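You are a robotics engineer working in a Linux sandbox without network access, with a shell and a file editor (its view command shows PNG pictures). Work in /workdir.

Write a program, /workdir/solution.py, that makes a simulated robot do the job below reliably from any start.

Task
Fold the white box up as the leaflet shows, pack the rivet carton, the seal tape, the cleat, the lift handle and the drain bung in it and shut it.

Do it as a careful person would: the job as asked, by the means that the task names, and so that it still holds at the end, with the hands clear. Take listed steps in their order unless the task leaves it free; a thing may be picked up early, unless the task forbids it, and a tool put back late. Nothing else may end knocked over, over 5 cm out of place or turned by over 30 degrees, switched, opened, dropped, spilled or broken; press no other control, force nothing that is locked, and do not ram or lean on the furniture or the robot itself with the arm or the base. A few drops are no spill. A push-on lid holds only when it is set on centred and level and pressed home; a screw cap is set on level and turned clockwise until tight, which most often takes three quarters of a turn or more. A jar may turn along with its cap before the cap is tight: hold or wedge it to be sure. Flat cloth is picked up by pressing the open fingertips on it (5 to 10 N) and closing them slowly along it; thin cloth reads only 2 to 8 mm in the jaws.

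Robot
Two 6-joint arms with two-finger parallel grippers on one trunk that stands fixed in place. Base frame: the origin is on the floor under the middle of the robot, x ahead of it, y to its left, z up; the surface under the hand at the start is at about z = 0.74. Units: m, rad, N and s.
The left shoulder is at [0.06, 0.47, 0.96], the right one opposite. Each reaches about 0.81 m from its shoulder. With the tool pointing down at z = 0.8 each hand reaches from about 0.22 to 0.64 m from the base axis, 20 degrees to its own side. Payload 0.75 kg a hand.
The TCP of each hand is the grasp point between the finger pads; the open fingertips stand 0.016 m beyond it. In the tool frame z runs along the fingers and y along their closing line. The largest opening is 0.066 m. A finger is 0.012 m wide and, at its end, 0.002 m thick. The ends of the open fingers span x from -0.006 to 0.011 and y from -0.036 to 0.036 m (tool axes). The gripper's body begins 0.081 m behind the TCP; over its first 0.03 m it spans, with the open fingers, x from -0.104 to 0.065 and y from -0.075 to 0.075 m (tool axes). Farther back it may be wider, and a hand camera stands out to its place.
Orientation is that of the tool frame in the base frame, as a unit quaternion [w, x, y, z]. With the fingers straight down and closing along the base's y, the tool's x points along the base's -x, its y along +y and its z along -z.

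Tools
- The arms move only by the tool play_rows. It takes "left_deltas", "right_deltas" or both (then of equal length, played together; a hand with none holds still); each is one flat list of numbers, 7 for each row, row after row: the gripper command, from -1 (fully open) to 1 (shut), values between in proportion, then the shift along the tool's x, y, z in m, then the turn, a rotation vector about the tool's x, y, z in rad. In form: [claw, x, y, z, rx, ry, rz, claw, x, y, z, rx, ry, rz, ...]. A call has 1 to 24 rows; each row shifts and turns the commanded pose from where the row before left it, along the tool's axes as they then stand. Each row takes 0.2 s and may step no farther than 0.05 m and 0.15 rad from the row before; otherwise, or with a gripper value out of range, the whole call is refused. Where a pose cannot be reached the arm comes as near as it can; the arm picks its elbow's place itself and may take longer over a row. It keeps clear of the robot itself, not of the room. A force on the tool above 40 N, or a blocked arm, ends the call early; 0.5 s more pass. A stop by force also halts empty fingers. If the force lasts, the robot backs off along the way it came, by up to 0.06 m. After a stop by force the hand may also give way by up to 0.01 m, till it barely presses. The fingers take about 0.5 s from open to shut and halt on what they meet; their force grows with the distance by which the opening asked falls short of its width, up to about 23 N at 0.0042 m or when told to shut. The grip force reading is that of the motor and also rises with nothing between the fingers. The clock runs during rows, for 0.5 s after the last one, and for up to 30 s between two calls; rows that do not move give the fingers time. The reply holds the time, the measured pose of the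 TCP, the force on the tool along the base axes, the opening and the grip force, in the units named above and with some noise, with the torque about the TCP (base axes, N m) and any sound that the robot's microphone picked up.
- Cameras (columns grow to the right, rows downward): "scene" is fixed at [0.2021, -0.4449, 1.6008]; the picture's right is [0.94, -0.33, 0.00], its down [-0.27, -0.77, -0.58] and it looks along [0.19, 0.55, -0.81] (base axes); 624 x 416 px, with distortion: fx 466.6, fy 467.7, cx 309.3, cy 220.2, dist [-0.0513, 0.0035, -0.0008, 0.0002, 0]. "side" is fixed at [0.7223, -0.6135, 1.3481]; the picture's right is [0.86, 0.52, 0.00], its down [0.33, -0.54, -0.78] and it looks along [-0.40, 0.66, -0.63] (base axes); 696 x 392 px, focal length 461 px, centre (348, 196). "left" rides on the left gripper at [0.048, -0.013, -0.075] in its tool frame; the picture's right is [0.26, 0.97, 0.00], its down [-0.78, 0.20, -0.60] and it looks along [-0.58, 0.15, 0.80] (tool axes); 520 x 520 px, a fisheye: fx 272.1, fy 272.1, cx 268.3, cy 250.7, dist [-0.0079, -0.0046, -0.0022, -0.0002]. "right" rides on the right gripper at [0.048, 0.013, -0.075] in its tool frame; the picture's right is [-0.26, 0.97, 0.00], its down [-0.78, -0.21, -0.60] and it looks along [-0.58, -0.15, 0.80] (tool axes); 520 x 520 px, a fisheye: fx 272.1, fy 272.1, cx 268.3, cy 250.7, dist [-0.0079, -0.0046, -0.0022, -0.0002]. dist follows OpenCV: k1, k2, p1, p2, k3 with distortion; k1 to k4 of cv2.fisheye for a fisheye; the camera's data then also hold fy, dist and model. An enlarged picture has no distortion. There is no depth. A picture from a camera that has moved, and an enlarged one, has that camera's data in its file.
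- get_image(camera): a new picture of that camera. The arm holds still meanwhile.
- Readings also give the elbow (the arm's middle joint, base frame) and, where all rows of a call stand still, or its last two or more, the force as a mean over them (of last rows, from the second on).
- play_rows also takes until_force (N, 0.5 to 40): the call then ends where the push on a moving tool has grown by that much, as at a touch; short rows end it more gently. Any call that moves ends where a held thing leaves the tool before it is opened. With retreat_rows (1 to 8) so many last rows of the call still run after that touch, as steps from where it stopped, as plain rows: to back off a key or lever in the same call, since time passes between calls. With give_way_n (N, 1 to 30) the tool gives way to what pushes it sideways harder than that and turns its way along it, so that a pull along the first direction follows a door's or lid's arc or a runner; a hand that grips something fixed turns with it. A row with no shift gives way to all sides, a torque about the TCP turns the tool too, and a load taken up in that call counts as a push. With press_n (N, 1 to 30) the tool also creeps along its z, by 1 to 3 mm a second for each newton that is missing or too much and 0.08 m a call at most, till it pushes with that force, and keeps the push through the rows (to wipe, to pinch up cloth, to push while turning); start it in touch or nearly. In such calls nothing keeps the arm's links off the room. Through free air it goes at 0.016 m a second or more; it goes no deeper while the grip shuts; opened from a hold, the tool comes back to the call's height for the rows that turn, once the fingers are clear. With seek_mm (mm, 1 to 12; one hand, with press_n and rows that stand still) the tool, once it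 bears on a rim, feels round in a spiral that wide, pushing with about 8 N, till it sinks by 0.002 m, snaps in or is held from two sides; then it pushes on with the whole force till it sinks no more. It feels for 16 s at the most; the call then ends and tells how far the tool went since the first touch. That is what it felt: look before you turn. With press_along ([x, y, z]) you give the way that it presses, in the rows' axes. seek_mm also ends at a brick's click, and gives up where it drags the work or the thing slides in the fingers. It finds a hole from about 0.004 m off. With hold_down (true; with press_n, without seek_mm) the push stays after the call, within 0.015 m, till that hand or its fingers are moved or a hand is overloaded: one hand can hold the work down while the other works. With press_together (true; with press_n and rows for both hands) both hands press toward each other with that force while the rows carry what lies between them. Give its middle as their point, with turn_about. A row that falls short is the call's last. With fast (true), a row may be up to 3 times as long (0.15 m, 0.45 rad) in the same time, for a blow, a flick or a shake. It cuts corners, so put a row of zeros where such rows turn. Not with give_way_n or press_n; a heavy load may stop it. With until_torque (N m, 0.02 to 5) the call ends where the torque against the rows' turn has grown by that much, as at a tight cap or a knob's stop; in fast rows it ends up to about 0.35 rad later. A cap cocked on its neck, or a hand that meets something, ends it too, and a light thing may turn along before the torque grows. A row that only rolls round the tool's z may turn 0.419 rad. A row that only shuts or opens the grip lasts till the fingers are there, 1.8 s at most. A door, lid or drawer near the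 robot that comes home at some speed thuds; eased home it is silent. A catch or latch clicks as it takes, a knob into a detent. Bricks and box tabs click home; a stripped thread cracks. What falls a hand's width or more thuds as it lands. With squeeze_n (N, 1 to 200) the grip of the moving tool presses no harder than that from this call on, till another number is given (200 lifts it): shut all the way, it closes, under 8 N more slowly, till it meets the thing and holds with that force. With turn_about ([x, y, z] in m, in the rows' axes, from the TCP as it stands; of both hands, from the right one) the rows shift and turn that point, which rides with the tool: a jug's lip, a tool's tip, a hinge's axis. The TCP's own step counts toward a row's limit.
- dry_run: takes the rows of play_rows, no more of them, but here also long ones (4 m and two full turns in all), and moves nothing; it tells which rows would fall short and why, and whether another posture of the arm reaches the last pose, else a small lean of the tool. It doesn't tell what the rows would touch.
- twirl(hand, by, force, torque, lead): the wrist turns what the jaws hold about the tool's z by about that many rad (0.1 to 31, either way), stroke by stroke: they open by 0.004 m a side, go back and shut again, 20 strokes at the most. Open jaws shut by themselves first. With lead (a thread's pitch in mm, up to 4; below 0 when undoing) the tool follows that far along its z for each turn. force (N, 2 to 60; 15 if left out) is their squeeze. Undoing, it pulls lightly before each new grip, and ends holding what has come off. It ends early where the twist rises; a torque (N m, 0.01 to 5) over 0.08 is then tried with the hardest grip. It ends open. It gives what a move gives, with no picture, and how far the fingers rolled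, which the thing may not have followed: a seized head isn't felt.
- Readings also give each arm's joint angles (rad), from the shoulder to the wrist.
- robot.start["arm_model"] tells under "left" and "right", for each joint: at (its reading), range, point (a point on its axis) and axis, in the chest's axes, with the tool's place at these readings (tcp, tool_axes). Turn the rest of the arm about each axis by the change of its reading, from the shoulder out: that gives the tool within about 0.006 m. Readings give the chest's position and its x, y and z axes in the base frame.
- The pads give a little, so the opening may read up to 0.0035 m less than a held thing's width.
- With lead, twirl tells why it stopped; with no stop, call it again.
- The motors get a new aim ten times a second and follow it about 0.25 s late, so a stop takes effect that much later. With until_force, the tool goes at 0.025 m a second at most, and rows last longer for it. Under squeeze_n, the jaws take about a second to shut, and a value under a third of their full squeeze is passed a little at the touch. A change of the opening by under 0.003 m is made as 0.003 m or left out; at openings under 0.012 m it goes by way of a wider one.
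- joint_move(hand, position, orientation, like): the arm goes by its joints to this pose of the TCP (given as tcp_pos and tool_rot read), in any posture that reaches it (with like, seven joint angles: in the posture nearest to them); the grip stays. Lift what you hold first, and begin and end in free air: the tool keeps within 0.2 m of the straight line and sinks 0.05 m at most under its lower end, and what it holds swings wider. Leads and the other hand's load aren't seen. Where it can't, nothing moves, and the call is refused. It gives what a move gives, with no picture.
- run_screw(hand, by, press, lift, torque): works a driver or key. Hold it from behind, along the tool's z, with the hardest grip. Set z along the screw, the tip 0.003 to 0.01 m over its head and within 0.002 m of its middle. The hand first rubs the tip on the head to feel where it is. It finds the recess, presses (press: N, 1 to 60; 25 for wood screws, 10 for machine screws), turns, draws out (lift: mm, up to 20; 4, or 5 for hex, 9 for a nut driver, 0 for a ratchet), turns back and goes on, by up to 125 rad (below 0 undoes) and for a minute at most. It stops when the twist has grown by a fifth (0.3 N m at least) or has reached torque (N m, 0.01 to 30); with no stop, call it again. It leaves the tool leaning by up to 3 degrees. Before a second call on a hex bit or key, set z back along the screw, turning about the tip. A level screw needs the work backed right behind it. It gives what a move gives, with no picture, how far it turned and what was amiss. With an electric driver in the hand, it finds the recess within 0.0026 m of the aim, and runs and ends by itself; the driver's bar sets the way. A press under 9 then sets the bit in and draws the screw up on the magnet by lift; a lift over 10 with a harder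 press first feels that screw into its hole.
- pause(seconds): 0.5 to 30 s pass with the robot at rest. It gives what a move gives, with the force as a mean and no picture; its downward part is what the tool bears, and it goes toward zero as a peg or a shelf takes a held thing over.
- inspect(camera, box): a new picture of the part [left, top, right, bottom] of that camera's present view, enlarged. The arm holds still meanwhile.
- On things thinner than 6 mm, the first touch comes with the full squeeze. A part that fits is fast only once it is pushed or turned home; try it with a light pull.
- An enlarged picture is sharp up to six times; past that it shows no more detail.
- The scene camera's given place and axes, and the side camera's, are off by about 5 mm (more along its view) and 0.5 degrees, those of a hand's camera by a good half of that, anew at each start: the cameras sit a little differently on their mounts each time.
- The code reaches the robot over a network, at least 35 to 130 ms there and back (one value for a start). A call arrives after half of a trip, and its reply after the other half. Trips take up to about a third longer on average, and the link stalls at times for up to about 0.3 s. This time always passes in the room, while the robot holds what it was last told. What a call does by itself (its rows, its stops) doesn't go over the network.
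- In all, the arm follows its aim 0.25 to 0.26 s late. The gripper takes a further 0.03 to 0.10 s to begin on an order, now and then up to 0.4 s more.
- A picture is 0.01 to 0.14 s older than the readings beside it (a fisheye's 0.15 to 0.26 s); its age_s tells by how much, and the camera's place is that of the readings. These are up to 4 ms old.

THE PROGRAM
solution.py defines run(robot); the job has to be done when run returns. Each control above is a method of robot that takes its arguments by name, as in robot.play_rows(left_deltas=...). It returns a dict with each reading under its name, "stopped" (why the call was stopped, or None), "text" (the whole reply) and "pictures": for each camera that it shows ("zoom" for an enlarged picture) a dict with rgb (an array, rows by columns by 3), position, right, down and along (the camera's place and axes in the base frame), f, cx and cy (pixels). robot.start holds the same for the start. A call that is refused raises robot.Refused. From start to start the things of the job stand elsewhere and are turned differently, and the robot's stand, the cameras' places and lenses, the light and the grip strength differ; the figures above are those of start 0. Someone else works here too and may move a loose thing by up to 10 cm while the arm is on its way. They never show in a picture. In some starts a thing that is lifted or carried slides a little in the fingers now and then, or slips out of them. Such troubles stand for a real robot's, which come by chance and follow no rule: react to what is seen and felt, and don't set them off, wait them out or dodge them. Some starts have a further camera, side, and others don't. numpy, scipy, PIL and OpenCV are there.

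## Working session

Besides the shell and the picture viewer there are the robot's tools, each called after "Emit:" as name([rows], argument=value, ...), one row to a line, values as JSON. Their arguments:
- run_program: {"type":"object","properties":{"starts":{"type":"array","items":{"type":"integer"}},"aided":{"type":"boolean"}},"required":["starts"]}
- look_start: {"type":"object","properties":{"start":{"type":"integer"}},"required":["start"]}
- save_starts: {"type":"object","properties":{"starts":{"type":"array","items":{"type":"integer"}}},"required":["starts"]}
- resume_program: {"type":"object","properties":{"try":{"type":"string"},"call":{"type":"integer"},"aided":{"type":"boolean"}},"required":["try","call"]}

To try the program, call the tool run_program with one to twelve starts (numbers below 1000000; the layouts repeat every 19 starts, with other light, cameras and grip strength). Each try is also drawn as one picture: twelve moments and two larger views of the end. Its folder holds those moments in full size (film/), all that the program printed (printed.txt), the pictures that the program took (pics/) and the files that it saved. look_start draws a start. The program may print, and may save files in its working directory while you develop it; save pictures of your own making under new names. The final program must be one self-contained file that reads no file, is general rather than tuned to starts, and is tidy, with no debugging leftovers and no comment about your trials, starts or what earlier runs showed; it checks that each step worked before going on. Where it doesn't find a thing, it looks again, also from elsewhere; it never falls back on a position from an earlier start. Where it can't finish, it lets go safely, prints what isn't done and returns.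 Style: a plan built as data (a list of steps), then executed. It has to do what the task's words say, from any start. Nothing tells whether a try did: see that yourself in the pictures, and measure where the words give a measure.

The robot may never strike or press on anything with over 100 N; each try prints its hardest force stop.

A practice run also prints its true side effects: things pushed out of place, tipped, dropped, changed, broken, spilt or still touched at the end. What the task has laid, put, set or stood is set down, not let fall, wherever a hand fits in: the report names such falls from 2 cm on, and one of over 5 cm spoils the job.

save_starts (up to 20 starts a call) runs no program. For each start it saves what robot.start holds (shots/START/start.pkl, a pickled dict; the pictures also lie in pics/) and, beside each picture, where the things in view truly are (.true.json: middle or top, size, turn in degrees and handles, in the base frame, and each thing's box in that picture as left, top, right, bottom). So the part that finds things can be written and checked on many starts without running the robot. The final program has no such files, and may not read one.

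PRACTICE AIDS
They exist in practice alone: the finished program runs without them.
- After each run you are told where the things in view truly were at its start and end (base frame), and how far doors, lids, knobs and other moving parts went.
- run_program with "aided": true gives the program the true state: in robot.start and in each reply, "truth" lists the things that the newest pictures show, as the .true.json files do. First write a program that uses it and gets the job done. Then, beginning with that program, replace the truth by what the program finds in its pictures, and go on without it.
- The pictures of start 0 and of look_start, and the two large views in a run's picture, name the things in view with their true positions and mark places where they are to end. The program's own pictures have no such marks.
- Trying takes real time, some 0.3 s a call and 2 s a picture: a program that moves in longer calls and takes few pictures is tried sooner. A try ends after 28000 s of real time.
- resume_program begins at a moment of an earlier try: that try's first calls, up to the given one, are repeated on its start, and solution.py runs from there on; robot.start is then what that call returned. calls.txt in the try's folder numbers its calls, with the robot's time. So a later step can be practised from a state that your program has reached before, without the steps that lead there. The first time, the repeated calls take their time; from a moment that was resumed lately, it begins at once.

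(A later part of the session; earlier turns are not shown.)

View /workdir/pics/a.png

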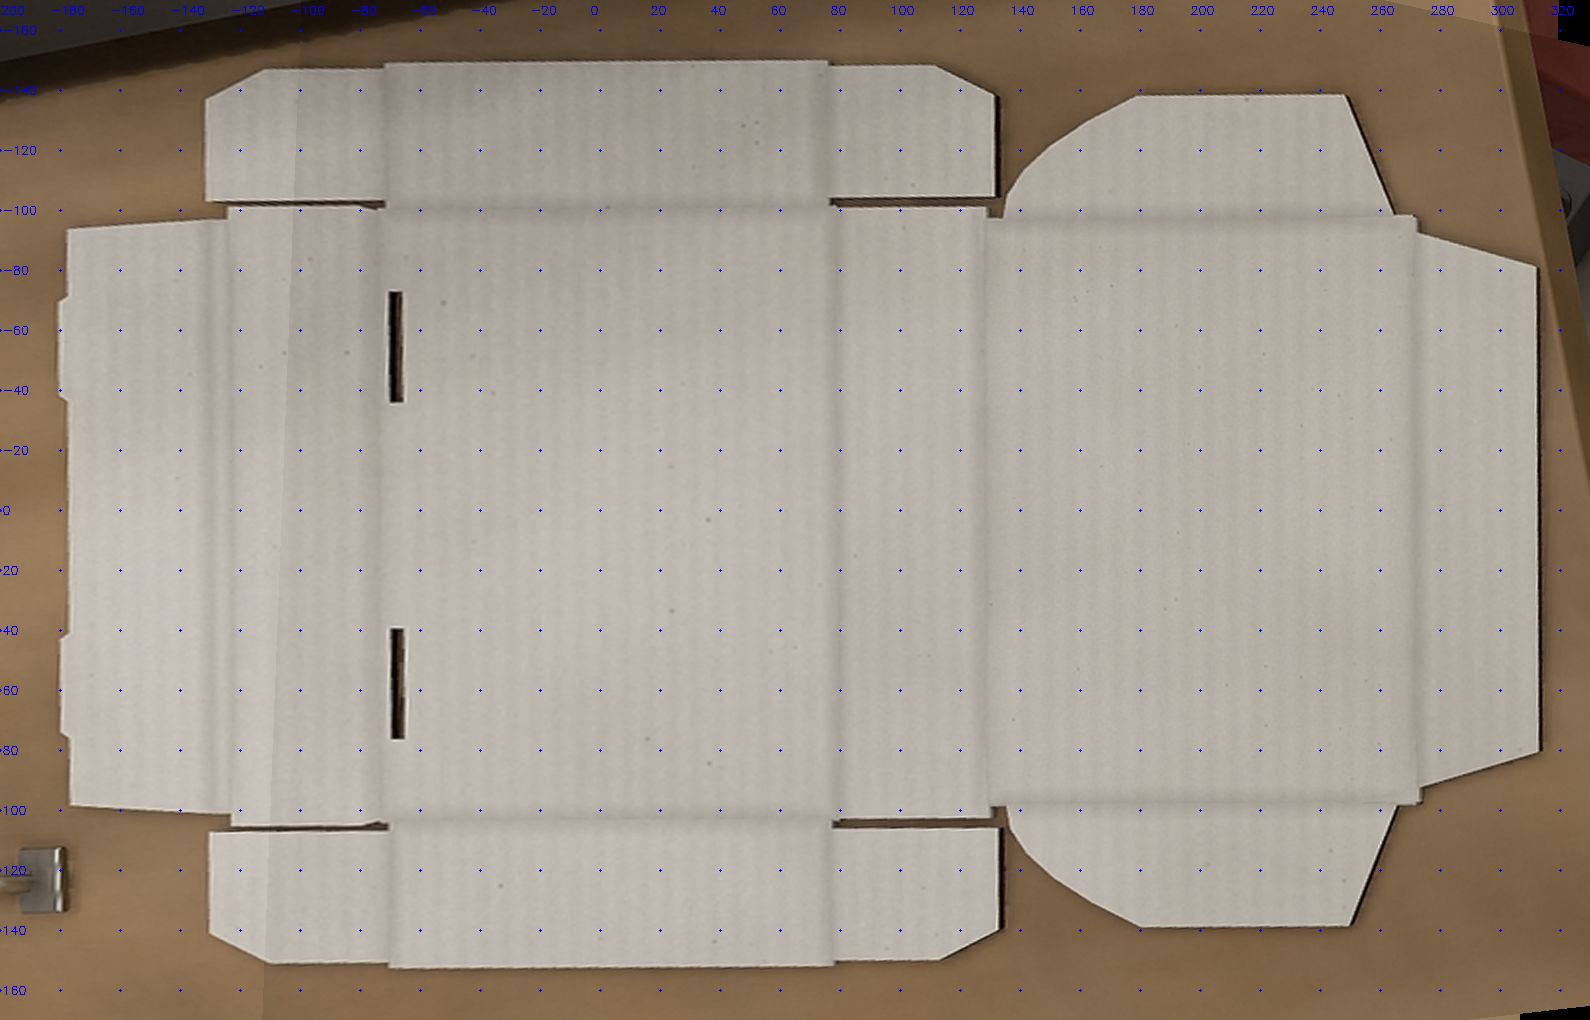

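```bash
cd /workdir; cat > dev/e2.py <<'EOF'
def run(robot):
    s=Simple(robot)
    b=[t for t in robot.start['truth'] if t['name']=='white box'][0]
    c=np.array(b['centre']); rng=np.random.default_rng(1)
    park={'left':pose([0.25,0.55,1.1],DOWN),'right':pose([0.3,-0.35,1.05],DOWN)}
    s.go(**park); s.pic('scene'); s.pic('side')
    for h in HANDS:
        k=0
        s.go(**{h:pose([0.36,0.05*SIDE[h],0.95],DOWN)})
        while k<22:
            tilt=rng.normal(0,0.45,2)*[1,0.7]
            if np.linalg.norm(tilt)>0.9: continue
            R=rotm([*tilt,0])@rz(rng.uniform(-1.8,1.8)-0.8*SIDE[h])@DOWN
            p=np.array([rng.uniform(0.3,0.46),rng.uniform(-0.08,0.15),rng.uniform(0.84,0.92)])
            T=pose(p,R); q=ik(h,T)
            if q is None or q[2]<0.6 or q[4]>2.05 or q[4]<0.4 or abs(q[3])>1.4 or abs(q[5])>2.6 or not 0.25<(p-0.15*R[:,2])[0]<0.46: continue
            s.go(**{h:T},wait=3); s.pic(h); k+=1
        s.go(**{h:pose([0.36,0.05*SIDE[h],0.98],DOWN)})
        s.go(**{h:park[h]})
    s.save()
EOF
cat dev/base.py dev/simple.py dev/e2.py > solution.py
```

```text
(no output)
```

Emit:
run_program(starts=[8,6], aided=true)

```text
start 8: the program ran to its end; ended at 176 s after 98 calls; force stops 0; side effects: none; picture: runs/005_start8/film.png
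truly, at the start (base frame, m): white box middle [0.414, 0.066, 0.741], turned -7.0 degrees; rivet carton middle [0.511, -0.313, 0.75], turned 100.0 degrees; white box inside top [0.415, 0.068, 0.743], turned -7.0 degrees; seal tape middle [0.511, -0.202, 0.749], turned 89.0 degrees; cleat middle [0.635, -0.118, 0.749], turned 175.0 degrees; lift handle middle [0.582, -0.198, 0.75], turned 102.0 degrees; drain bung middle [0.419, -0.19, 0.75], turned 17.0 degrees; lamp rocker middle [0.37, -0.38, 0.759], turned -87.0 degrees; voltmeter middle [0.455, -0.395, 0.754], turned -86.0 degrees; lamp rocker middle [0.37, -0.436, 0.759], turned -94.0 degrees; cube relay middle [0.53, -0.405, 0.758], turned -85.0 degrees; power outlet barrel middle [0.455, -0.47, 0.76], turned -90.0 degrees; lamp rocker middle [0.37, -0.492, 0.759], turned -88.0 degrees; white box left side middle [0.289, 0.081, 0.741], turned to 0.0 degrees (shut 90.0, open 0.0); cube relay middle [0.53, -0.471, 0.758], turned -93.0 degrees; white box left front ear middle [0.277, -0.021, 0.741], turned to -0.0 degrees (shut 90.0, open 0.0)
truly, at the end (base frame, m): white box middle [0.414, 0.066, 0.741], turned -7.0 degrees; rivet carton middle [0.511, -0.313, 0.75], turned 100.0 degrees; white box inside top [0.415, 0.068, 0.743], turned -7.0 degrees; seal tape middle [0.511, -0.202, 0.749], turned 89.0 degrees; cleat middle [0.635, -0.118, 0.749], turned 175.0 degrees; lift handle middle [0.582, -0.198, 0.75], turned 102.0 degrees; drain bung middle [0.419, -0.19, 0.75], turned 17.0 degrees; lamp rocker middle [0.37, -0.38, 0.759], turned -87.0 degrees; lamp rocker middle [0.37, -0.436, 0.759], turned -94.0 degrees; lamp rocker middle [0.37, -0.492, 0.759], turned -88.0 degrees; voltmeter middle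 [0.455, -0.395, 0.754], turned -86.0 degrees; power outlet barrel middle [0.455, -0.47, 0.76], turned -90.0 degrees; horn rocker middle [0.37, -0.548, 0.759], turned -92.0 degrees; cube relay middle [0.53, -0.405, 0.758], turned -85.0 degrees; main switch grip middle [0.455, -0.538, 0.756], turned -96.0 degrees; cube relay middle [0.53, -0.471, 0.758], turned -93.0 degrees
truly, parts that move: white box left side turns from 90 (shut) to 0 (open) degrees: 0 at the start, 0 to 0 on the way, 0 at the end; white box left front ear turns from 90 (shut) to 0 (open) degrees: -0 at the start, -0 to -0 on the way, -0 at the end; white box front wall turns from 90 (shut) to 0 (open) degrees: -0 at the start, -0 to -0 on the way, -0 at the end; white box wall top turns from 90 (shut) to 0 (open) degrees: -0 at the start, -0 to -0 on the way, -0 at the end; white box back wall turns from 90 (shut) to 0 (open) degrees: -0 at the start, -0 to -0 on the way, -0 at the end; white box left back ear turns from 90 (shut) to 0 (open) degrees: 0 at the start, 0 to 0 on the way, 0 at the end; white box inner wall turns from 90 (shut) to 0 (open) degrees: -0 at the start, -0 to -0 on the way, -0 at the end; white box right side turns from 90 (shut) to 0 (open) degrees: 0 at the start, 0 to 0 on the way, 0 at the end

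start 6: the program ran to its end; ended at 177 s after 98 calls; force stops 0; side effects: none; picture: runs/005_start6/film.png
truly, at the start (base frame, m): white box middle [0.401, 0.099, 0.741], turned 8.0 degrees; rivet carton middle [0.508, -0.193, 0.75], turned 93.0 degrees; white box inside top [0.401, 0.1, 0.743], turned 8.0 degrees; seal tape middle [0.632, -0.188, 0.749], turned -16.0 degrees; cleat middle [0.434, -0.168, 0.749], turned -54.0 degrees; lift handle middle [0.326, -0.335, 0.75], turned -167.0 degrees; drain bung middle [0.341, -0.163, 0.75], turned -19.0 degrees; lamp rocker middle [0.37, -0.43, 0.759], turned -87.0 degrees; voltmeter middle [0.455, -0.445, 0.754], turned -86.0 degrees; cube relay middle [0.53, -0.455, 0.758], turned -85.0 degrees; white box front wall middle [0.414, -0.002, 0.741], turned to -0.0 degrees (shut 90.0, open 0.0); white box left front ear middle [0.29, -0.02, 0.741], turned to -0.0 degrees (shut 90.0, open 0.0); white box wall top middle [0.418, -0.029, 0.741], turned to -0.0 degrees (shut 90.0, open 0.0); lamp rocker middle [0.37, -0.486, 0.759], turned -94.0 degrees; white box left side middle [0.276, 0.082, 0.741], turned to 0.0 degrees (shut 90.0, open 0.0); white box inner wall middle [0.422, -0.057, 0.741], turned to -0.0 degrees (shut 90.0, open 0.0)
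truly, at the end (base frame, m): white box middle [0.401, 0.099, 0.741], turned 8.0 degrees; rivet carton middle [0.508, -0.193, 0.75], turned 93.0 degrees; white box inside top [0.401, 0.1, 0.743], turned 8.0 degrees; seal tape middle [0.632, -0.188, 0.749], turned -16.0 degrees; cleat middle [0.434, -0.168, 0.749], turned -54.0 degrees; lift handle middle [0.326, -0.335, 0.75], turned -167.0 degrees; drain bung middle [0.341, -0.163, 0.75], turned -19.0 degrees; lamp rocker middle [0.37, -0.43, 0.759], turned -87.0 degrees; lamp rocker middle [0.37, -0.486, 0.759], turned -94.0 degrees; voltmeter middle [0.455, -0.445, 0.754], turned -86.0 degrees; lamp rocker middle [0.37, -0.542, 0.759], turned -88.0 degrees; power outlet barrel middle [0.455, -0.52, 0.76], turned -90.0 degrees; cube relay middle [0.53, -0.455, 0.758], turned -85.0 degrees; horn rocker middle [0.37, -0.598, 0.759], turned -92.0 degrees; cube relay middle [0.53, -0.521, 0.758], turned -93.0 degrees; main switch grip middle [0.455, -0.588, 0.756], turned -96.0 degrees
truly, parts that move: white box front wall turns from 90 (shut) to 0 (open) degrees: -0 at the start, -0 to -0 on the way, -0 at the end; white box left front ear turns from 90 (shut) to 0 (open) degrees: -0 at the start, -0 to -0 on the way, -0 at the end; white box wall top turns from 90 (shut) to 0 (open) degrees: -0 at the start, -0 to -0 on the way, -0 at the end; white box left side turns from 90 (shut) to 0 (open) degrees: 0 at the start, 0 to 0 on the way, 0 at the end; white box inner wall turns from 90 (shut) to 0 (open) degrees: -0 at the start, -0 to -0 on the way, -0 at the end; white box back wall turns from 90 (shut) to 0 (open) degrees: -0 at the start, -0 to -0 on the way, -0 at the end; white box left back ear turns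 from 90 (shut) to 0 (open) degrees: 0 at the start, 0 to 0 on the way, 0 at the end; white box right side turns from 90 (shut) to 0 (open) degrees: 0 at the start, 0 to 0 on the way, 0 at the end
```

```bash
cd /workdir; cat > dev/flatfit.py <<'EOF'
exec(open('dev/base.py').read())
import pickle,sys
sys.path.insert(0,'dev')
from mont import mont
np.set_printoptions(precision=1,suppress=True,linewidth=200)
half=[(0,-179.7),(38.5,-179.7),(40.5,-182.7),(71.5,-182.7),(73.5,-179.7),(95.8,-179.7),(99.2,-133),(99.2,-126.4),(103,-126.2),(105.2,-126.2),(105.2,-133.5),(139,-133.5),(149.2,-113.5),(149.2,-74),(151,-74),(151,74),(149.2,74),(149.2,109.6),(139,129.6),(105,129.6),(104.5,133.5),(113.5,138.5),(122,148.5),(130,160),(138.5,177),(138.5,246.5),(98,262.5),(98,269.5),(92.5,269.5),(81,310),(0,310)]
out=np.array(half+[(-u,v) for u,v in half[::-1]][1:-1])/1000
def sample(poly,step=0.004):
    P=[];N=[]
    for a,b in zip(poly,np.roll(poly,-1,0)):
        L=np.linalg.norm(b-a)
        if L<0.008: continue
        n=int(L/step); t=(b-a)/L
        for k in range(n): P.append([*(a+(b-a)*(k+.5)/n),0]);N.append([t[1],-t[0],0])
    return np.array(P),np.array(N)
P0,N0=sample(out)
for sg in (-1,1):
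    p,n=sample(np.array([(37.7,-72.7),(37.7,-68),(74.5,-68),(74.5,-72.7)])/1000-[0.1122*(sg<0),0]);P0=np.vstack([P0,p]);N0=np.vstack([N0,n])
def fit(cam,B,show=None):
    P=P0@B[:3,:3].T+B[:3,3]; N=N0@B[:3,:3].T; Tg=np.cross([0,0,1],N)
    t0=cam.t.copy(); x=np.zeros(6)
    blue=cv2.GaussianBlur(cam.rgb[:,:,2].astype(np.float32),(0,0),0.8)
    dark=cv2.dilate(cv2.morphologyEx((cam.rgb.max(2)<85).astype(np.uint8),cv2.MORPH_OPEN,np.ones((9,9))),np.ones((9,9)))
    def setx(x): cam.t=pose(t0[:3,3]+x[:3],rotm(x[3:])@t0[:3,:3])
    for rng in (30,25,20,14,10,6,4,3,3):
        setx(x); u=cam.project(P); t=cam.project(P+Tg*1e-3)-u; n=np.column_stack([t[:,1],-t[:,0]]); n/=np.linalg.norm(n,axis=1)[:,None]
        n*=np.sign(((cam.project(P+N*1e-3)-u)*n).sum(1))[:,None]
        ss=np.arange(-rng-1,rng+1.1,0.5); q=(u[:,None]+n[:,None]*ss[None,:,None]).astype(np.float32)
        pr=cv2.remap(blue,q[...,0],q[...,1],cv2.INTER_LINEAR); dk=cv2.remap(dark,q[...,0],q[...,1],cv2.INTER_NEAREST,borderValue=1)
        g=(pr[:,:-4]-pr[:,4:])*(dk[:,2:-2]==0)*(dk[:,4:]==0); k=g.argmax(1); ok=g.max(1)>15
        tg=u+n*ss[2:-2][k][:,None]
        def res(x):
            setx(x); return np.r_[((cam.project(P[ok])-tg[ok])*n[ok]).sum(1),x[:3]/0.01*rng/3,x[3:]/0.08]
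        r=least_squares(res,x,loss='cauchy',f_scale=max(0.5,rng/6),x_scale=[.01]*3+[.05]*3); x=r.x
    setx(x); e=res(x)[:-6]; cov=np.linalg.inv(r.jac.T@r.jac)
    if show is not None:
        im=cam.rgb[:,:,::-1].copy()
        for p in cam.project(P):
            if abs(p).max()<2000: cv2.circle(im,tuple(np.round(p).astype(int)),1,(0,0,255),-1)
        show.append(im)
    return x,(abs(e)<1).sum(),np.median(abs(e)) if len(e) else 9,np.sqrt(np.diag(cov)),t0,r.jac.T@r.jac
if __name__=='__main__':
  for d in sys.argv[1:]:
    L=pickle.load(open(d+'/log.pkl','rb')); b=L[0]['r']['truth'][0]; B=pose([*b['centre'][:2],0.743],rz(np.radians(b['yaw'])))
    show=[];res=[]
    for l in L:
        if l['kind']=='move': m=l; continue
        cam=Camera(l['p']); x,n,e,sd,t0,H=fit(cam,B,show)
        h=l['cam']
        if h in HANDS:
            T=read_pose(m['r'],h); Tt=cam.t@inv(t0)@T; q=read_joints(m['r'],h)
            Rh=rz(-SIDE[h]*q[0]).T
            res.append(dict(h=h,q=q,T=T,cam0=t0,cam=cam.t,H=H,n=n,e=e,cmd=m['cmd'][h],F=np.r_[m['r'][h+'_mean force'],m['r'][h+'_ft_torque']]))
            if len(res)%22<10: print(h,np.degrees(q).round(),n,round(e,2),'tip',Rh@(Tt-T)[:3,3]*1000,'rot',np.degrees(Rh@x[3:]),round(sd[:3].max()*1000,1))
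        else: print(h,x[:3]*1000,np.degrees(x[3:]),n,e)
    pickle.dump(res,open(d+'/cal.pkl','wb'))
  mont(show[2::6],4,400)
EOF
python3 dev/flatfit.py runs/005_start8 runs/005_start6
```

```text
scene [ 5.5 -5.9 -2.2] [ 0.3  0.1 -0.1] 360 0.005296131133786447
side [-2.9 -5.2  2. ] [-0.2 -0.2 -0.1] 371 0.005341616994549599
left [50. 23. 95. 19. 61.  5.] 238 0.01 tip [1.  1.7 3.8] rot [-2.6 -1.5 -3.6] 0.7
left [ 56.  45.  58.   9.  61. -33.] 159 0.01 tip [-1.1  2.5  3.2] rot [-1.6 -0.2 -4.4] 1.6
left [54. 25. 85. 10. 53. 54.] 251 0.01 tip [-2.4  4.5  1.8] rot [-1.  -0.6 -3.8] 0.6
left [ 49.  48.  54.  -3.  70. -67.] 147 0.01 tip [-2.3  0.1  1.4] rot [-2.4  1.  -4.4] 1.5
left [50. 55. 41. 15. 60. 23.] 97 0.02 tip [-1.7  4.4  2.8] rot [-0.1 -1.2 -4.1] 3.6
left [ 36.  36.  87.  52.  47. -14.] 147 0.02 tip [4.1 7.6 8.1] rot [-0.8 -3.4 -2.1] 2.0
left [51. 48. 47. 16. 67.  3.] 134 0.01 tip [-1.5  3.   3.8] rot [-1.  -1.4 -4.5] 2.3
left [47. 49. 63. 34. 65. 65.] 170 0.03 tip [0.7 6.4 5.8] rot [-2.2 -2.8 -3.4] 1.2
left [ 67.  51.  43. -19.  87.  90.] 296 0.01 tip [-6.2  2.9 -1.7] rot [-2.8  2.2 -4.5] 0.4
left [ 59.  20.  99. -17.  65. -31.] 259 0.01 tip [-3.9 -1.  -1. ] rot [-3.1  2.2 -3.2] 0.5
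right [ 58.  42.  59.   4.  92. -10.] 328 0.0 tip [-2.2 -4.6 -1.9] rot [1.1 2.4 1.3] 0.5
right [57. 26. 98.  9. 39. 81.] 117 0.43 tip [ -9.5 -11.2  -6.7] rot [ 1.5 -1.9  1.5] 0.9
right [ 71.  44.  65. -25.  60.  65.] 226 0.02 tip [ -3.6 -12.2  -4.6] rot [-0.   2.8  0.2] 0.4
right [ 60.  37.  82.   3.  47. -26.] 263 0.01 tip [-1.7 -5.4 -4.5] rot [0.3 2.4 1.1] 0.3
right [ 60.  45.  57.  -3.  96. -12.] 304 0.01 tip [-2.8 -4.6 -1.8] rot [1.2 2.6 1. ] 0.5
right [64. 47. 49. 10. 65. -9.] 227 0.01 tip [-0.9 -5.9 -4.3] rot [0.2 2.1 1.6] 0.5
right [ 55.  41.  72.   3.  80. -31.] 331 0.01 tip [-2.6 -3.7 -1.5] rot [1.1 2.4 1.1] 0.5
right [47. 54. 44. 29. 58. 11.] 187 0.02 tip [ 1.  -5.4 -3.9] rot [0.  1.2 2.1] 1.0
right [ 65.  40.  64. -20.  76. -39.] 297 0.01 tip [-4.3 -6.4 -5. ] rot [0.4 3.  0.4] 0.7
right [57. 38. 66. 13. 79. 56.] 248 0.01 tip [-2.  -6.7 -3.2] rot [0.9 1.8 1.7] 0.6
scene [  -2.9 -332.6   45.5] [ 25.3  -3.8 -11.9] 48 0.5214420880248869
side [-9.8 -1.7  0.9] [0.1 0.2 0.3] 383 0.009747369503640536
left [50. 23. 95. 19. 61.  5.] 207 0.01 tip [-0.1 -1.9 -4.6] rot [ 1.3  0.9 -0.6] 0.7
left [ 56.  45.  59.   9.  61. -33.] 142 0.01 tip [ 2.2 -0.6 -4.3] rot [ 1.5  1.4 -0.2] 1.2
left [54. 25. 85. 10. 53. 54.] 258 0.03 tip [ 1.6 -0.7 -4.3] rot [ 1.1  0.8 -0.4] 1.1
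left [ 49.  48.  55.  -3.  70. -66.] 130 0.01 tip [-0.3  0.1 -3.3] rot [1.9 0.7 0.3] 1.7
left [50. 55. 41. 14. 60. 23.] 98 0.02 tip [ 2.2 -0.8 -6.2] rot [1.5 0.9 0. ] 3.1
left [ 36.  36.  86.  52.  47. -14.] 143 0.01 tip [-1.4 -6.3 -4.1] rot [ 1.2  0.7 -0.8] 1.6
left [51. 48. 48. 15. 67.  3.] 131 0.03 tip [ 1.2 -1.6 -5.2] rot [ 1.6  0.9 -0. ] 1.9
left [47. 49. 63. 34. 65. 64.] 202 0.02 tip [-0.1 -1.8 -5.4] rot [ 0.9  0.8 -0.8] 1.1
left [ 67.  52.  42. -19.  87.  91.] 310 0.02 tip [ 1.2  2.4 -1.6] rot [1.3 0.5 0.5] 0.5
left [ 59.  20.  99. -17.  65. -30.] 239 0.01 tip [ 1.4  1.3 -1.7] rot [ 1.5  0.7 -0.1] 0.6
right [ 59.  42.  59.   4.  92. -10.] 320 0.01 tip [-1.1 -9.9 -3.6] rot [0.4 2.1 2.5] 0.6
right [58. 26. 98.  9. 39. 81.] 164 0.02 tip [-7.5 -8.  -7.2] rot [-0.7  1.6  2.7] 0.7
right [ 71.  43.  66. -25.  60.  65.] 175 0.02 tip [ -8.4 -12.2  -4.3] rot [-0.8  2.5  1.9] 0.5
right [ 61.  37.  81.   3.  47. -26.] 297 0.0 tip [ 0.1 -9.7 -4.7] rot [-0.5  2.3  2.6] 0.3
right [ 60.  46.  56.  -3.  97. -12.] 291 0.01 tip [ -0.9 -10.2  -2.5] rot [0.6 2.4 2.2] 0.6
right [64. 47. 50. 10. 65. -9.] 227 0.01 tip [-1.5 -9.3 -6.4] rot [-0.6  1.9  2.8] 0.5
right [ 55.  41.  72.   3.  80. -32.] 318 0.01 tip [ 0.9 -9.3 -2.9] rot [0.4 2.3 2.5] 0.5
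right [47. 54. 45. 29. 58. 11.] 194 0.02 tip [-0.1 -7.4 -7.7] rot [-0.6  0.8  3.1] 0.7
right [ 65.  39.  64. -20.  77. -39.] 298 0.01 tip [ 0.5 -8.6 -3.5] rot [-0.4  3.   1.7] 0.6
right [57. 38. 66. 13. 79. 57.] 259 0.01 tip [-6.9 -9.4 -4.4] rot [0.1 1.3 2.8] 0.8
```

View /workdir/pics/a.png

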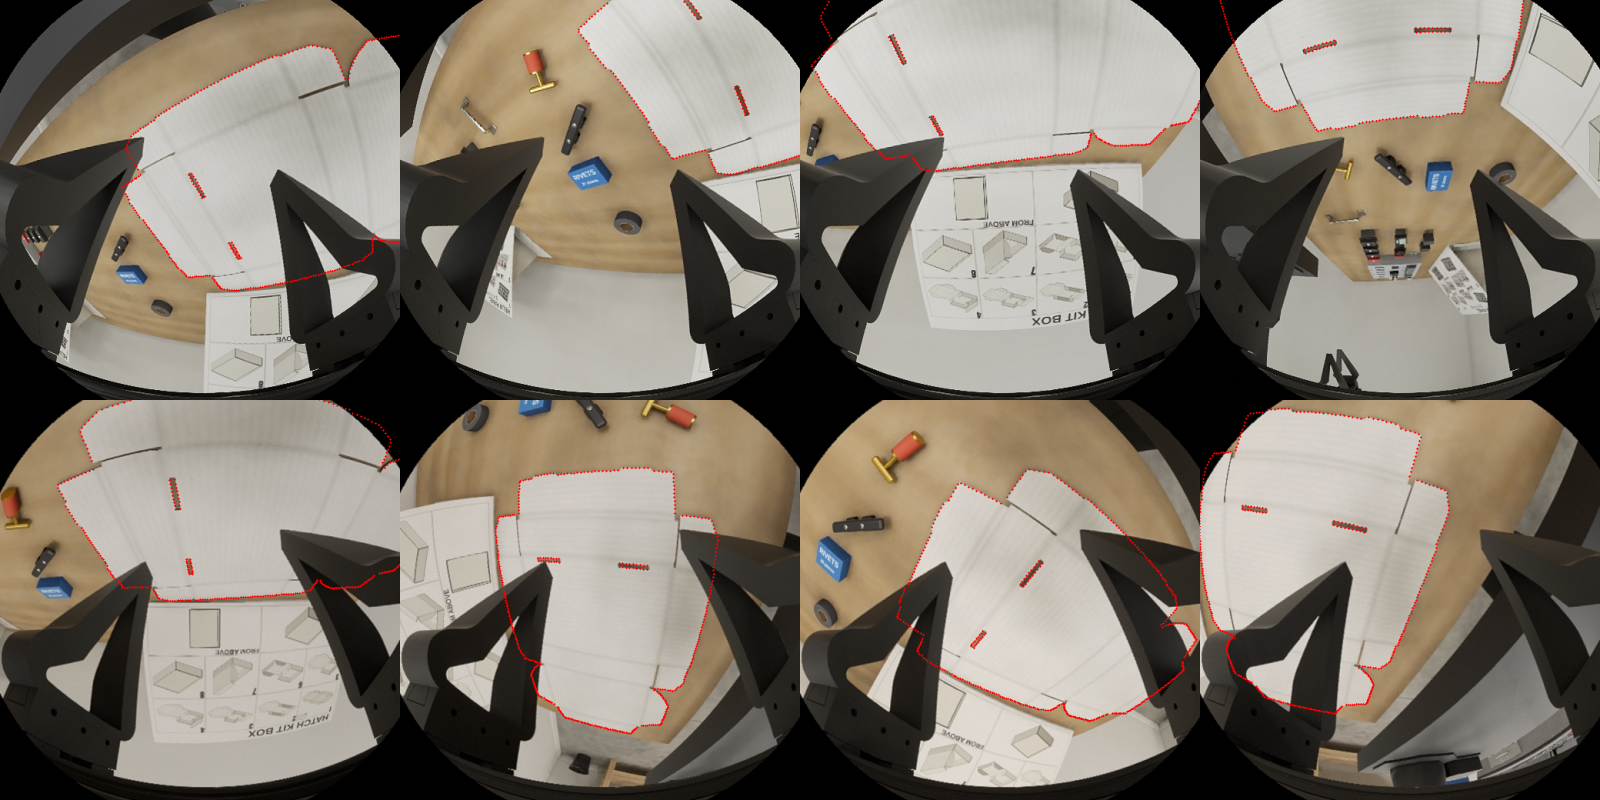

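```bash
cd /workdir; python3 - <<'EOF'
s=open('dev/flatfit.py').read()
s=s.replace("tg=u+n*ss[2:-2][k][:,None]","k=np.clip(k,1,g.shape[1]-2); i=np.arange(len(k)); a,b,c=g[i,k-1],g[i,k],g[i,k+1]; tg=u+n*(ss[2:-2][k]+0.5*np.clip(0.5*(a-c)/np.minimum(a-2*b+c,-1e-3),-1,1))[:,None]")
s=s.replace("if len(res)%22<10: print","if 0: print").replace("(30,25,20,14,10,6,4,3,3)","(30,25,20,14,10,6,4,3,3,3)")
open('dev/flatfit.py','w').write(s)
EOF
python3 dev/flatfit.py runs/005_start8 runs/005_start6
cat > dev/cal0.py <<'EOF'
exec(open('dev/base.py').read())
import pickle,sys
np.set_printoptions(precision=2,suppress=True,linewidth=200)
def grav(h,q):
    t,p,a=chain(h,q); z=t[:3,2]
    ms=[(0.8,(p[1]+p[2])/2,2),(0.7,(p[2]+p[3])/2,4),(0.7,p[3]+0.07*z-0.01*t[:3,0],6)]
    g=np.zeros(6)
    for m,c,n in ms: g[:n]+=(np.cross(c-p[:n],[0,0,-9.81*m])*a[:n]).sum(1)
    return g
if __name__=='__main__':
 for d in ('runs/005_start8','runs/005_start6'):
  D=pickle.load(open(d+'/cal.pkl','rb'))
  for h in HANDS:
    R=[r for r in D if r['h']==h and r['n']>130 and r['e']<0.35]
    M=inv(R[0]['T'])@R[0]['cam0']
    for r in R: r['q']=ik(h,r['T']); r['L']=np.linalg.cholesky(r['H']).T; r['g']=grav(h,r['q'])
    for name,idx in (('off+mount',range(12)),('+base',range(18)),('+flex',list(range(12))+[19,20,21,22]),('+play',list(range(12))+[27,28,29])):
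        idx=list(idx)
        def err(y):
            x=np.zeros(30);x[idx]=y; o=[]
            for r in R:
                c=pose(x[12:15],rotm(x[15:18]))@fk(h,r['q']+x[:6]+x[18:24]*r['g']+x[24:30]*np.tanh(r['g']/0.02))@M@pose(x[6:9],rotm(x[9:12]))
                o.append(np.r_[(r['cam']-c)[:3,3],rotv(r['cam'][:3,:3]@c[:3,:3].T)])
            return np.array(o)
        y=least_squares(lambda y:np.r_[np.concatenate([r['L']@e for r,e in zip(R,err(y))]),y/0.03],np.zeros(len(idx)),loss='soft_l1').x
        e=err(y); x=np.zeros(30);x[idx]=y
        print(h,len(R),name,'rms mm',e[:,:3].std(0)*1000,'deg',np.degrees(e[:,3:].std(0)),'off',np.degrees(x[:6]),'mount',x[6:9]*1000,np.degrees(x[9:12]),y[12:]*1000)
EOF
python3 dev/cal0.py
```

```text
scene [ 5.8 -6.1 -2.4] [ 0.3  0.1 -0.2] 360 0.06613720168818188
side [-3.3 -5.1  1.7] [-0.2 -0.3 -0.1] 370 0.06905625493866785
scene [  -2.6 -331.8   46. ] [ 25.3  -3.8 -11.9] 49 0.44030320922425276
side [-10.8  -2.    0.3] [0.1 0.2 0.3] 396 0.08553803249916472
left 21 off+mount rms mm [0.89 0.44 0.71] deg [0.11 0.13 0.11] off [-1.2   0.   -0.07  2.92  0.92 -4.12] mount [2.28 2.31 0.07] [-0.01 -1.48  1.51] []
left 21 +base rms mm [0.68 0.3  0.45] deg [0.08 0.15 0.09] off [-0.57  0.36 -0.12  3.19  0.75 -3.91] mount [1.65 2.67 0.15] [ 0.03 -1.4   1.54] [11.25  2.    0.05 -1.49 -7.39  4.6 ]
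left 21 +flex rms mm [1.   0.28 0.63] deg [0.1  0.16 0.12] off [-1.2  -0.41 -0.28  2.9   0.86 -4.11] mount [1.96 2.05 1.21] [ 0.07 -1.45  1.54] [0.42 2.58 6.69 2.51]
left 21 +play rms mm [0.93 0.45 0.74] deg [0.11 0.13 0.1 ] off [-1.2   0.01 -0.06  2.93  0.92 -4.13] mount [2.43 2.25 0.  ] [-0.03 -1.47  1.52] [ 0.13 -0.72 -0.32]
right 21 off+mount rms mm [0.77 0.99 0.64] deg [0.12 0.17 0.1 ] off [-0.88  0.59 -0.91  0.58  2.43 -1.16] mount [0.22 0.99 4.35] [ 0.27  0.71 -0.78] []
right 21 +base rms mm [0.56 0.42 0.39] deg [0.07 0.12 0.07] off [-0.38 -0.03 -0.02  0.76  2.21 -1.06] mount [0.6  0.06 3.99] [ 0.13  0.62 -0.76] [ 6.74 -1.57 -0.74 -2.97  0.16 -3.47]
right 21 +flex rms mm [0.67 0.97 0.5 ] deg [0.12 0.14 0.07] off [-0.87  1.38 -1.3   0.55  2.4  -1.16] mount [0.17 1.31 2.99] [ 0.24  0.72 -0.78] [ -1.37   1.54 -15.35  -5.66]
right 21 +play rms mm [0.76 0.97 0.63] deg [0.12 0.16 0.08] off [-0.88  0.62 -0.91  0.56  2.4  -1.17] mount [0.24 1.06 4.11] [ 0.28  0.71 -0.78] [-0.72 -0.01  0.6 ]
left 19 off+mount rms mm [1.17 0.7  0.55] deg [0.18 0.19 0.1 ] off [ 0.32  0.27 -0.41 -1.37  0.67  0.29] mount [-1.94 -1.53  2.43] [ 0.19  0.31 -0.12] []
left 19 +base rms mm [0.78 0.42 0.3 ] deg [0.12 0.13 0.1 ] off [-0.   -0.04 -0.19 -1.46  0.72  0.13] mount [-0.54 -1.49  2.58] [ 0.26  0.09 -0.1 ] [-2.51 -1.11 -1.62  3.52  0.44  1.14]
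left 19 +flex rms mm [1.11 0.84 0.54] deg [0.21 0.17 0.09] off [ 0.28  0.89 -0.37 -1.31  0.78  0.26] mount [-1.46 -1.07  0.98] [ 0.14  0.25 -0.13] [-0.73 -2.12 -8.59 -2.18]
left 19 +play rms mm [1.21 0.72 0.56] deg [0.18 0.2  0.1 ] off [ 0.32  0.3  -0.39 -1.37  0.64  0.29] mount [-1.98 -1.36  2.12] [ 0.2   0.31 -0.12] [-0.72 -0.09  0.17]
right 22 off+mount rms mm [0.88 1.23 0.94] deg [0.11 0.22 0.12] off [-0.4   0.74 -0.86 -0.34  2.08 -1.37] mount [-6.12  2.52  3.59] [ 0.38  0.98 -0.74] []
right 22 +base rms mm [0.71 0.39 0.35] deg [0.07 0.11 0.08] off [ 0.02  0.48 -0.07  0.15  1.82 -1.09] mount [-5.36  2.1   3.15] [ 0.33  0.82 -0.61] [14.39 -3.36 -1.16 -0.63 -8.44  6.41]
right 22 +flex rms mm [0.91 1.26 0.91] deg [0.12 0.2  0.1 ] off [-0.37  1.19 -0.68 -0.42  2.06 -1.36] mount [-6.27  2.8   2.76] [ 0.36  1.   -0.72] [ -0.76  -1.5  -12.69  -1.56]
right 22 +play rms mm [0.88 1.23 0.94] deg [0.11 0.22 0.13] off [-0.4   0.73 -0.85 -0.34  2.08 -1.37] mount [-6.12  2.51  3.62] [ 0.38  0.99 -0.74] [ 0.14  0.03 -0.53]
```

```bash
cd /workdir; cat > dev/sag0.py <<'EOF'
exec(open('dev/base.py').read())
import pickle,sys
sys.path.insert(0,'dev')
np.set_printoptions(precision=1,suppress=True,linewidth=200)
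for d in ('runs/005_start8',):
  L=[l for l in pickle.load(open(d+'/log.pkl','rb')) if l['kind']=='move']
  for h in ('left',):
    qp=None
    for l in L[:18]:
        T=read_pose(l['r'],h); C=l['cmd'][h].copy(); C[2,3]+=0.0; q=ik(h,T); qc=ik(h,C)
        F=np.r_[l['r'].get(h+'_mean force',[0,0,0]),l['r'][h+'_ft_torque']]
        print((C-T)[:3,3]*1000,(qc-q)*1000,np.sign(q-qp) if qp is not None else '',jacobian(h,q).T@F*10); qp=q
EOF
python3 dev/sag0.py
```

```text
[0. 0. 0.] [  0.7 -25.7  44.1  -1.8 -43.9   6.5]  [-0.3  0.4  0.4 -0.4  0.4  0.3]
[-0.5  1.2 -5. ] [ -6.6 -16.7  28.5   0.3 -33.3  -2.5] [-1. -1.  1. -1.  1. -1.] [-0.9 -0.7 -0.7 -0.6 -0.7  0.9]
[ 1.  -4.4 -3.5] [  5.9   0.2  11.1  -6.3 -33.3  14.3] [ 1.  1. -1.  1. -1.  1.] [ 0.5 -1.  -1.   0.3 -1.  -0.5]
[ 2.5 -1.3  2.1] [ -5.  -14.1  17.8  13.7 -34.4 -18.4] [-1. -1.  1.  1. -1. -1.] [ -4.1   0.5 -17.2   1.1 -11.8   0.5]
[ 1.7 -5.4 -0.5] [  2.9   2.9   1.4   2.1 -31.8 -10.1] [ 1.  1. -1. -1. -1. -1.] [ 2.4  6.3 20.   0.8 14.8  1.1]
[4.  0.4 5.4] [ -4.5 -18.7  18.5  -2.2 -34.3   3.7] [-1. -1.  1.  1. -1.  1.] [ -0.8   0.1 -18.1   1.  -12.2  -0.2]
[ 4.6 -1.  -1.3] [ -3.9  -2.3  11.1  -3.3 -32.9   0.4] [-1.  1. -1. -1.  1. -1.] [ 1.1  7.1 21.7  1.6 16.9  0.9]
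[-0.1 -3.3  5.9] [  4.2 -19.7  26.8   2.3 -36.6   7. ] [ 1.  1. -1.  1. -1.  1.] [ -7.   -7.9 -14.5  -0.7 -11.3  -0.5]
[ 2.9 -2.1  7.9] [  0.2 -14.3   4.6  17.8 -14.9 -20.6] [-1. -1.  1.  1. -1. -1.] [ -6.5   4.9 -14.3   1.4 -12.   -0.8]
[ 2.6 -2.5 -1.5] [  2.   -6.   20.9  -4.5 -41.1   1.2] [ 1.  1. -1. -1.  1.  1.] [ 3.9  8.9 21.8 -0.9 17.8 -0.4]
[ 6.2 -1.3  8.5] [ -6.1 -21.9  15.8   8.6 -30.4  -6.2] [-1.  1.  1.  1. -1.  1.] [ -8.2  -0.  -16.6   0.5 -15.1  -0.4]
[-0.1 -3.6 -1.5] [  4.4   3.8  -1.2  -5.5 -14.9  19.7] [ 1.  1. -1. -1.  1.  1.] [-3.1  3.2 10.1  0.5 10.  -0.3]
[ 3.2 -0.4  3.4] [ -1.9  -9.7   7.8 -16.1 -14.5  20. ] [-1. -1.  1. -1. -1. -1.] [  9.5   2.7 -15.4   0.  -12.7   0.8]
[ 2.9 -1.5  2.3] [ -1.8 -14.5  15.2   5.4 -32.8   4.9] [-1. -1.  1.  1. -1.  1.] [ -3.3   1.9 -15.9   0.2 -11.4  -0.7]
[-0.9 -1.9 -5.8] [  5.8   6.1   9.9  -7.1 -21.6  13.1] [ 1.  1. -1. -1.  1. -1.] [-2.4 -4.5  0.8 -0.4  3.4  0.6]
[ 1.3 -0.4  2.2] [  0.1  -9.8  12.4 -16.  -20.4  33.5] [-1. -1.  1. -1. -1.  1.] [  4.3   3.  -14.4  -0.8 -10.    0.1]
[ 2.3 -2.3 -5.3] [ -2.8   8.7  -1.    4.8 -21.1  -0.6] [-1.  1. -1.  1.  1. -1.] [ 2.6  4.8 17.6  0.1 10.5  0.3]
[ 3.4 -1.7  6.3] [ -2.1 -17.9  13.9  -5.8 -29.9   6.7] [ 1. -1.  1. -1. -1. -1.] [  4.4   2.  -14.3   0.3 -11.    0.2]
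```

```bash
cd /workdir; cat > dev/sag1.py <<'EOF'
exec(open('dev/base.py').read())
import pickle,sys
np.set_printoptions(precision=2,suppress=True,linewidth=200)
def feats(h,q):
    t,p,a=chain(h,q); g=np.array([0,0,-1.])
    def tq(v,n): return np.r_[(np.cross(v,g)*a[:n]).sum(1),np.zeros(6-n)]
    return np.array([tq(p[2]-p[1],2),tq(p[3]-p[2],3),tq(t[:3,2]*.2,5),tq(t[:3,0]*.2,6)]).T
D=[]
for j,(d,h) in enumerate([(d,h) for d in ('runs/005_start8','runs/005_start6') for h in HANDS]):
    L=[l for l in pickle.load(open(d+'/log.pkl','rb')) if l['kind']=='move']
    Cp=None
    for l in L:
        C=l['cmd'][h]
        if Cp is not None and np.allclose(C,Cp): continue
        q=ik(h,read_pose(l['r'],h))
        if Cp is None: sg=np.zeros(6)
        else:
            Cm=pose(C[:3,3]*.85+Cp[:3,3]*.15,C[:3,:3]@rotm(0.15*rotv(C[:3,:3].T@Cp[:3,:3]))); sg=np.tanh((ik(h,C)-ik(h,Cm))/0.008)
        D.append((j,h,C,q,sg,feats(h,q))); Cp=C
def res(x):
    o=[]
    for j,h,C,q,sg,f in D:
        C=C.copy(); C[:3,3]+=x[j*3:j*3+3]
        comp=np.array([0,1,x[12],x[13],x[14],x[15]])
        o.append(q-ik(h,C)-comp*(f@x[16:20])+x[20:26]*sg)
    return np.array(o)
x=least_squares(lambda x:res(x).ravel(),np.r_[np.zeros(12),1,1,1,1,np.ones(10)*.01],loss='soft_l1',f_scale=0.003).x
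print(x[:12].reshape(4,3)*1000,x[12:16],x[16:20]*1000,x[20:]*1000); e=res(x); print(e.std(0)*1000)
print(np.std([jacobian(d[1],d[3])@k for d,k in zip(D,e)],0)*1000)
EOF
python3 dev/sag1.py
```

```text
Traceback (most recent call last):
  File "/workdir/dev/sag1.py", line 27, in <module>
    x=least_squares(lambda x:res(x).ravel(),np.r_[np.zeros(12),1,1,1,1,np.ones(10)*.01],loss='soft_l1',f_scale=0.003).x
      ~~~~~~~~~~~~~^^^^^^^^^^^^^^^^^^^^^^^^^^^^^^^^^^^^^^^^^^^^^^^^^^^^^^^^^^^^^^^^^^^^^^^^^^^^^^^^^^^^^^^^^^^^^^^^^^
  File "/workdir/dev/sag1.py", line 27, in <lambda>
    x=least_squares(lambda x:res(x).ravel(),np.r_[np.zeros(12),1,1,1,1,np.ones(10)*.01],loss='soft_l1',f_scale=0.003).x
                             ~~~^^^
  File "/workdir/dev/sag1.py", line 25, in res
    o.append(q-ik(h,C)-comp*(f@x[16:20])+x[20:26]*sg)
             ~^~~~~~~~
TypeError: unsupported operand type(s) for -: 'float' and 'NoneType'
```

```bash
cd /workdir; sed -i "s/loss='soft_l1',f_scale=0.003/loss='soft_l1',f_scale=0.003,bounds=([-.02]*12+[-9]*14,[.02]*12+[9]*14)/" dev/sag1.py; python3 dev/sag1.py 2>&1 | tail
```

```text
    return self.f(x, *self.args, **self.kwargs)
           ~~~~~~^^^^^^^^^^^^^^^^^^^^^^^^^^^^^^
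  File "/workdir/dev/sag1.py", line 27, in <lambda>
    x=least_squares(lambda x:res(x).ravel(),np.r_[np.zeros(12),1,1,1,1,np.ones(10)*.01],loss='soft_l1',f_scale=0.003,bounds=([-.02]*12+[-9]*14,[.02]*12+[9]*14)).x
                             ~~~^^^
  File "/workdir/dev/sag1.py", line 25, in res
    o.append(q-ik(h,C)-comp*(f@x[16:20])+x[20:26]*sg)
             ~^~~~~~~~
TypeError: unsupported operand type(s) for -: 'float' and 'NoneType'
```

```bash
cd /workdir; python3 - <<'EOF'
s=open('dev/base.py').read()
s=s.replace("""    if d >= a + FORE - 1e-4:
        return None
""","""    d = min(d, a + FORE - 1e-4)
""").replace("for a tool pose; None when it is too far.","for a tool pose; stretched out when it is too far.")
open('dev/base.py','w').write(s)
EOF
sed -i "s/f_scale=0.003,/f_scale=0.003,x_scale='jac',/" dev/sag1.py; python3 dev/sag1.py 2>&1 | tail
```

```text
[[ 2.44  1.52 10.82]
 [ 1.42  1.15  6.33]
 [ 0.73  0.85 11.89]
 [ 1.04  1.15  7.58]] [ 0.68  9.    6.5  -7.58] [42.77 37.65  6.65 -1.06] [ 5.31 12.95  7.16  1.3   0.8   4.84]
[3.21 5.1  6.83 3.54 4.99 4.61]
[1.55 1.32 2.68 4.04 3.59 5.53]
```

```bash
cd /workdir; python3 - <<'EOF'
s=open('dev/sag1.py').read()
s=s[:s.index('def res')]+'''
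def res(x):
    o=[]
    for j,h,C,q,sg,f in D:
        C=C.copy(); C[:3,3]+=x[j*3:j*3+3]*1e-3
        sag=np.array([0,x[12]*f[1,0]+x[13]*(f[1,1]+0.3*f[1,2]),x[14]*(f[2,1]+0.3*f[2,2]),x[15]*f[3,2]+x[18]*f[3,3],x[16]*f[4,2]+x[19]*f[4,3],x[17]*f[5,3]])
        o.append((q-ik(h,C))*1000-sag+x[20:26]*sg)
    return np.array(o)
x=least_squares(lambda x:res(x).ravel(),np.zeros(26),loss='soft_l1',f_scale=3).x
print(x[:12].reshape(4,3),x[12:20],x[20:]); e=res(x); print(e.std(0))
print(np.std([jacobian(d[1],d[3])@k for d,k in zip(D,e)],0))
for j in range(4):
    i=[k for k,d in enumerate(D) if d[0]==j]; sg=np.array([D[k][4] for k in i]); print(j,e[i[0]],e[i].mean(0),x[20:]-(e[i]*sg).sum(0)/(sg*sg).sum(0))
'''
open('dev/sag1.py','w').write(s)
EOF
python3 dev/sag1.py 2>&1 | tail -20
```

```text
[[ 2.44  1.51 10.91]
 [ 1.43  1.16  6.43]
 [ 0.74  0.84 11.97]
 [ 1.04  1.17  7.68]] [ 42.6   38.09  26.56  58.19  44.08   9.34 -10.51  -4.43] [ 5.3  12.95  7.2   1.34  0.75  4.83]
[3.21 5.09 6.83 3.54 5.02 4.59]
[1.53 1.33 2.66 3.98 3.57 5.54]
0 [ 4.87 -0.85 -5.33  0.15  2.9  -0.98] [ 3.92 -0.67 -0.37  2.86 -0.37 -2.22] [ 5.09 13.22  7.51  0.43  1.    5.66]
1 [-1.11 -2.11 -3.17 -1.63  3.14 -2.9 ] [ 0.39  0.59  2.63 -0.76 -1.07 -0.05] [ 6.09 12.54  6.75  1.92  1.61  3.81]
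2 [ 2.2  -7.11  7.78 -2.16 -3.91 -4.01] [ 3.44 -0.17 -1.54  0.98 -0.41 -2.24] [ 5.09 12.92  7.99  1.37  0.84  4.69]
3 [-2.12 -2.25 -1.55  0.51  0.5  -6.39] [ 2.21  0.65 -0.2  -0.57  0.79 -2.11] [ 3.75 13.05  9.14  1.8   0.93  5.45]
```

```bash
cd /workdir; cat > dev/fing0.py <<'EOF'
exec(open('dev/base.py').read())
import pickle,sys
sys.path.insert(0,'dev')
from mont import mont
ims=[]
for i,h in ((0,'left'),(3,'left'),(5,'right'),(9,'right')):
    s=pickle.load(open(f'shots/{i}/start.pkl','rb'))
    c=Camera(s['pictures'][h]); c.t=inv(read_pose(s,h))@c.t
    im=cv2.resize(((c.rgb[120:400,:,::-1]/255.)**0.6*255).astype(np.uint8),None,fx=2,fy=2,interpolation=cv2.INTER_CUBIC)
    for sg in (-1,1):
        for p,d in (((.007,.035,.016),(.32,.38,-1)),((-.004,.033,.016),(-.3,.1,-1)),((.007,.033,.016),(.32,.1,-1))):
            for t in np.arange(0,0.05,0.004):
                u=(c.project((np.array(p)+t*np.array(d))*[1,sg,1])-[0,120])*2+0.5
                cv2.circle(im,tuple(u.round().astype(int)),2,(0,0,255),-1)
    ims.append(im); print(c.t.round(4)[:3].tolist())
mont(ims,2,420)
EOF
python3 dev/fing0.py
```

```text
[[0.2551, -0.7761, -0.5767, 0.0482], [0.9669, 0.2052, 0.1516, -0.0137], [0.0007, -0.5963, 0.8028, -0.0742]]
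[[0.255, -0.7763, -0.5764, 0.0483], [0.9669, 0.2044, 0.1525, -0.0138], [-0.0006, -0.5963, 0.8028, -0.0743]]
[[-0.2563, -0.7751, -0.5775, 0.0484], [0.9666, -0.2062, -0.1523, 0.013], [-0.001, -0.5972, 0.8021, -0.0747]]
[[-0.2561, -0.7755, -0.5771, 0.0491], [0.9667, -0.2041, -0.1546, 0.0131], [0.0021, -0.5975, 0.8019, -0.0737]]
```

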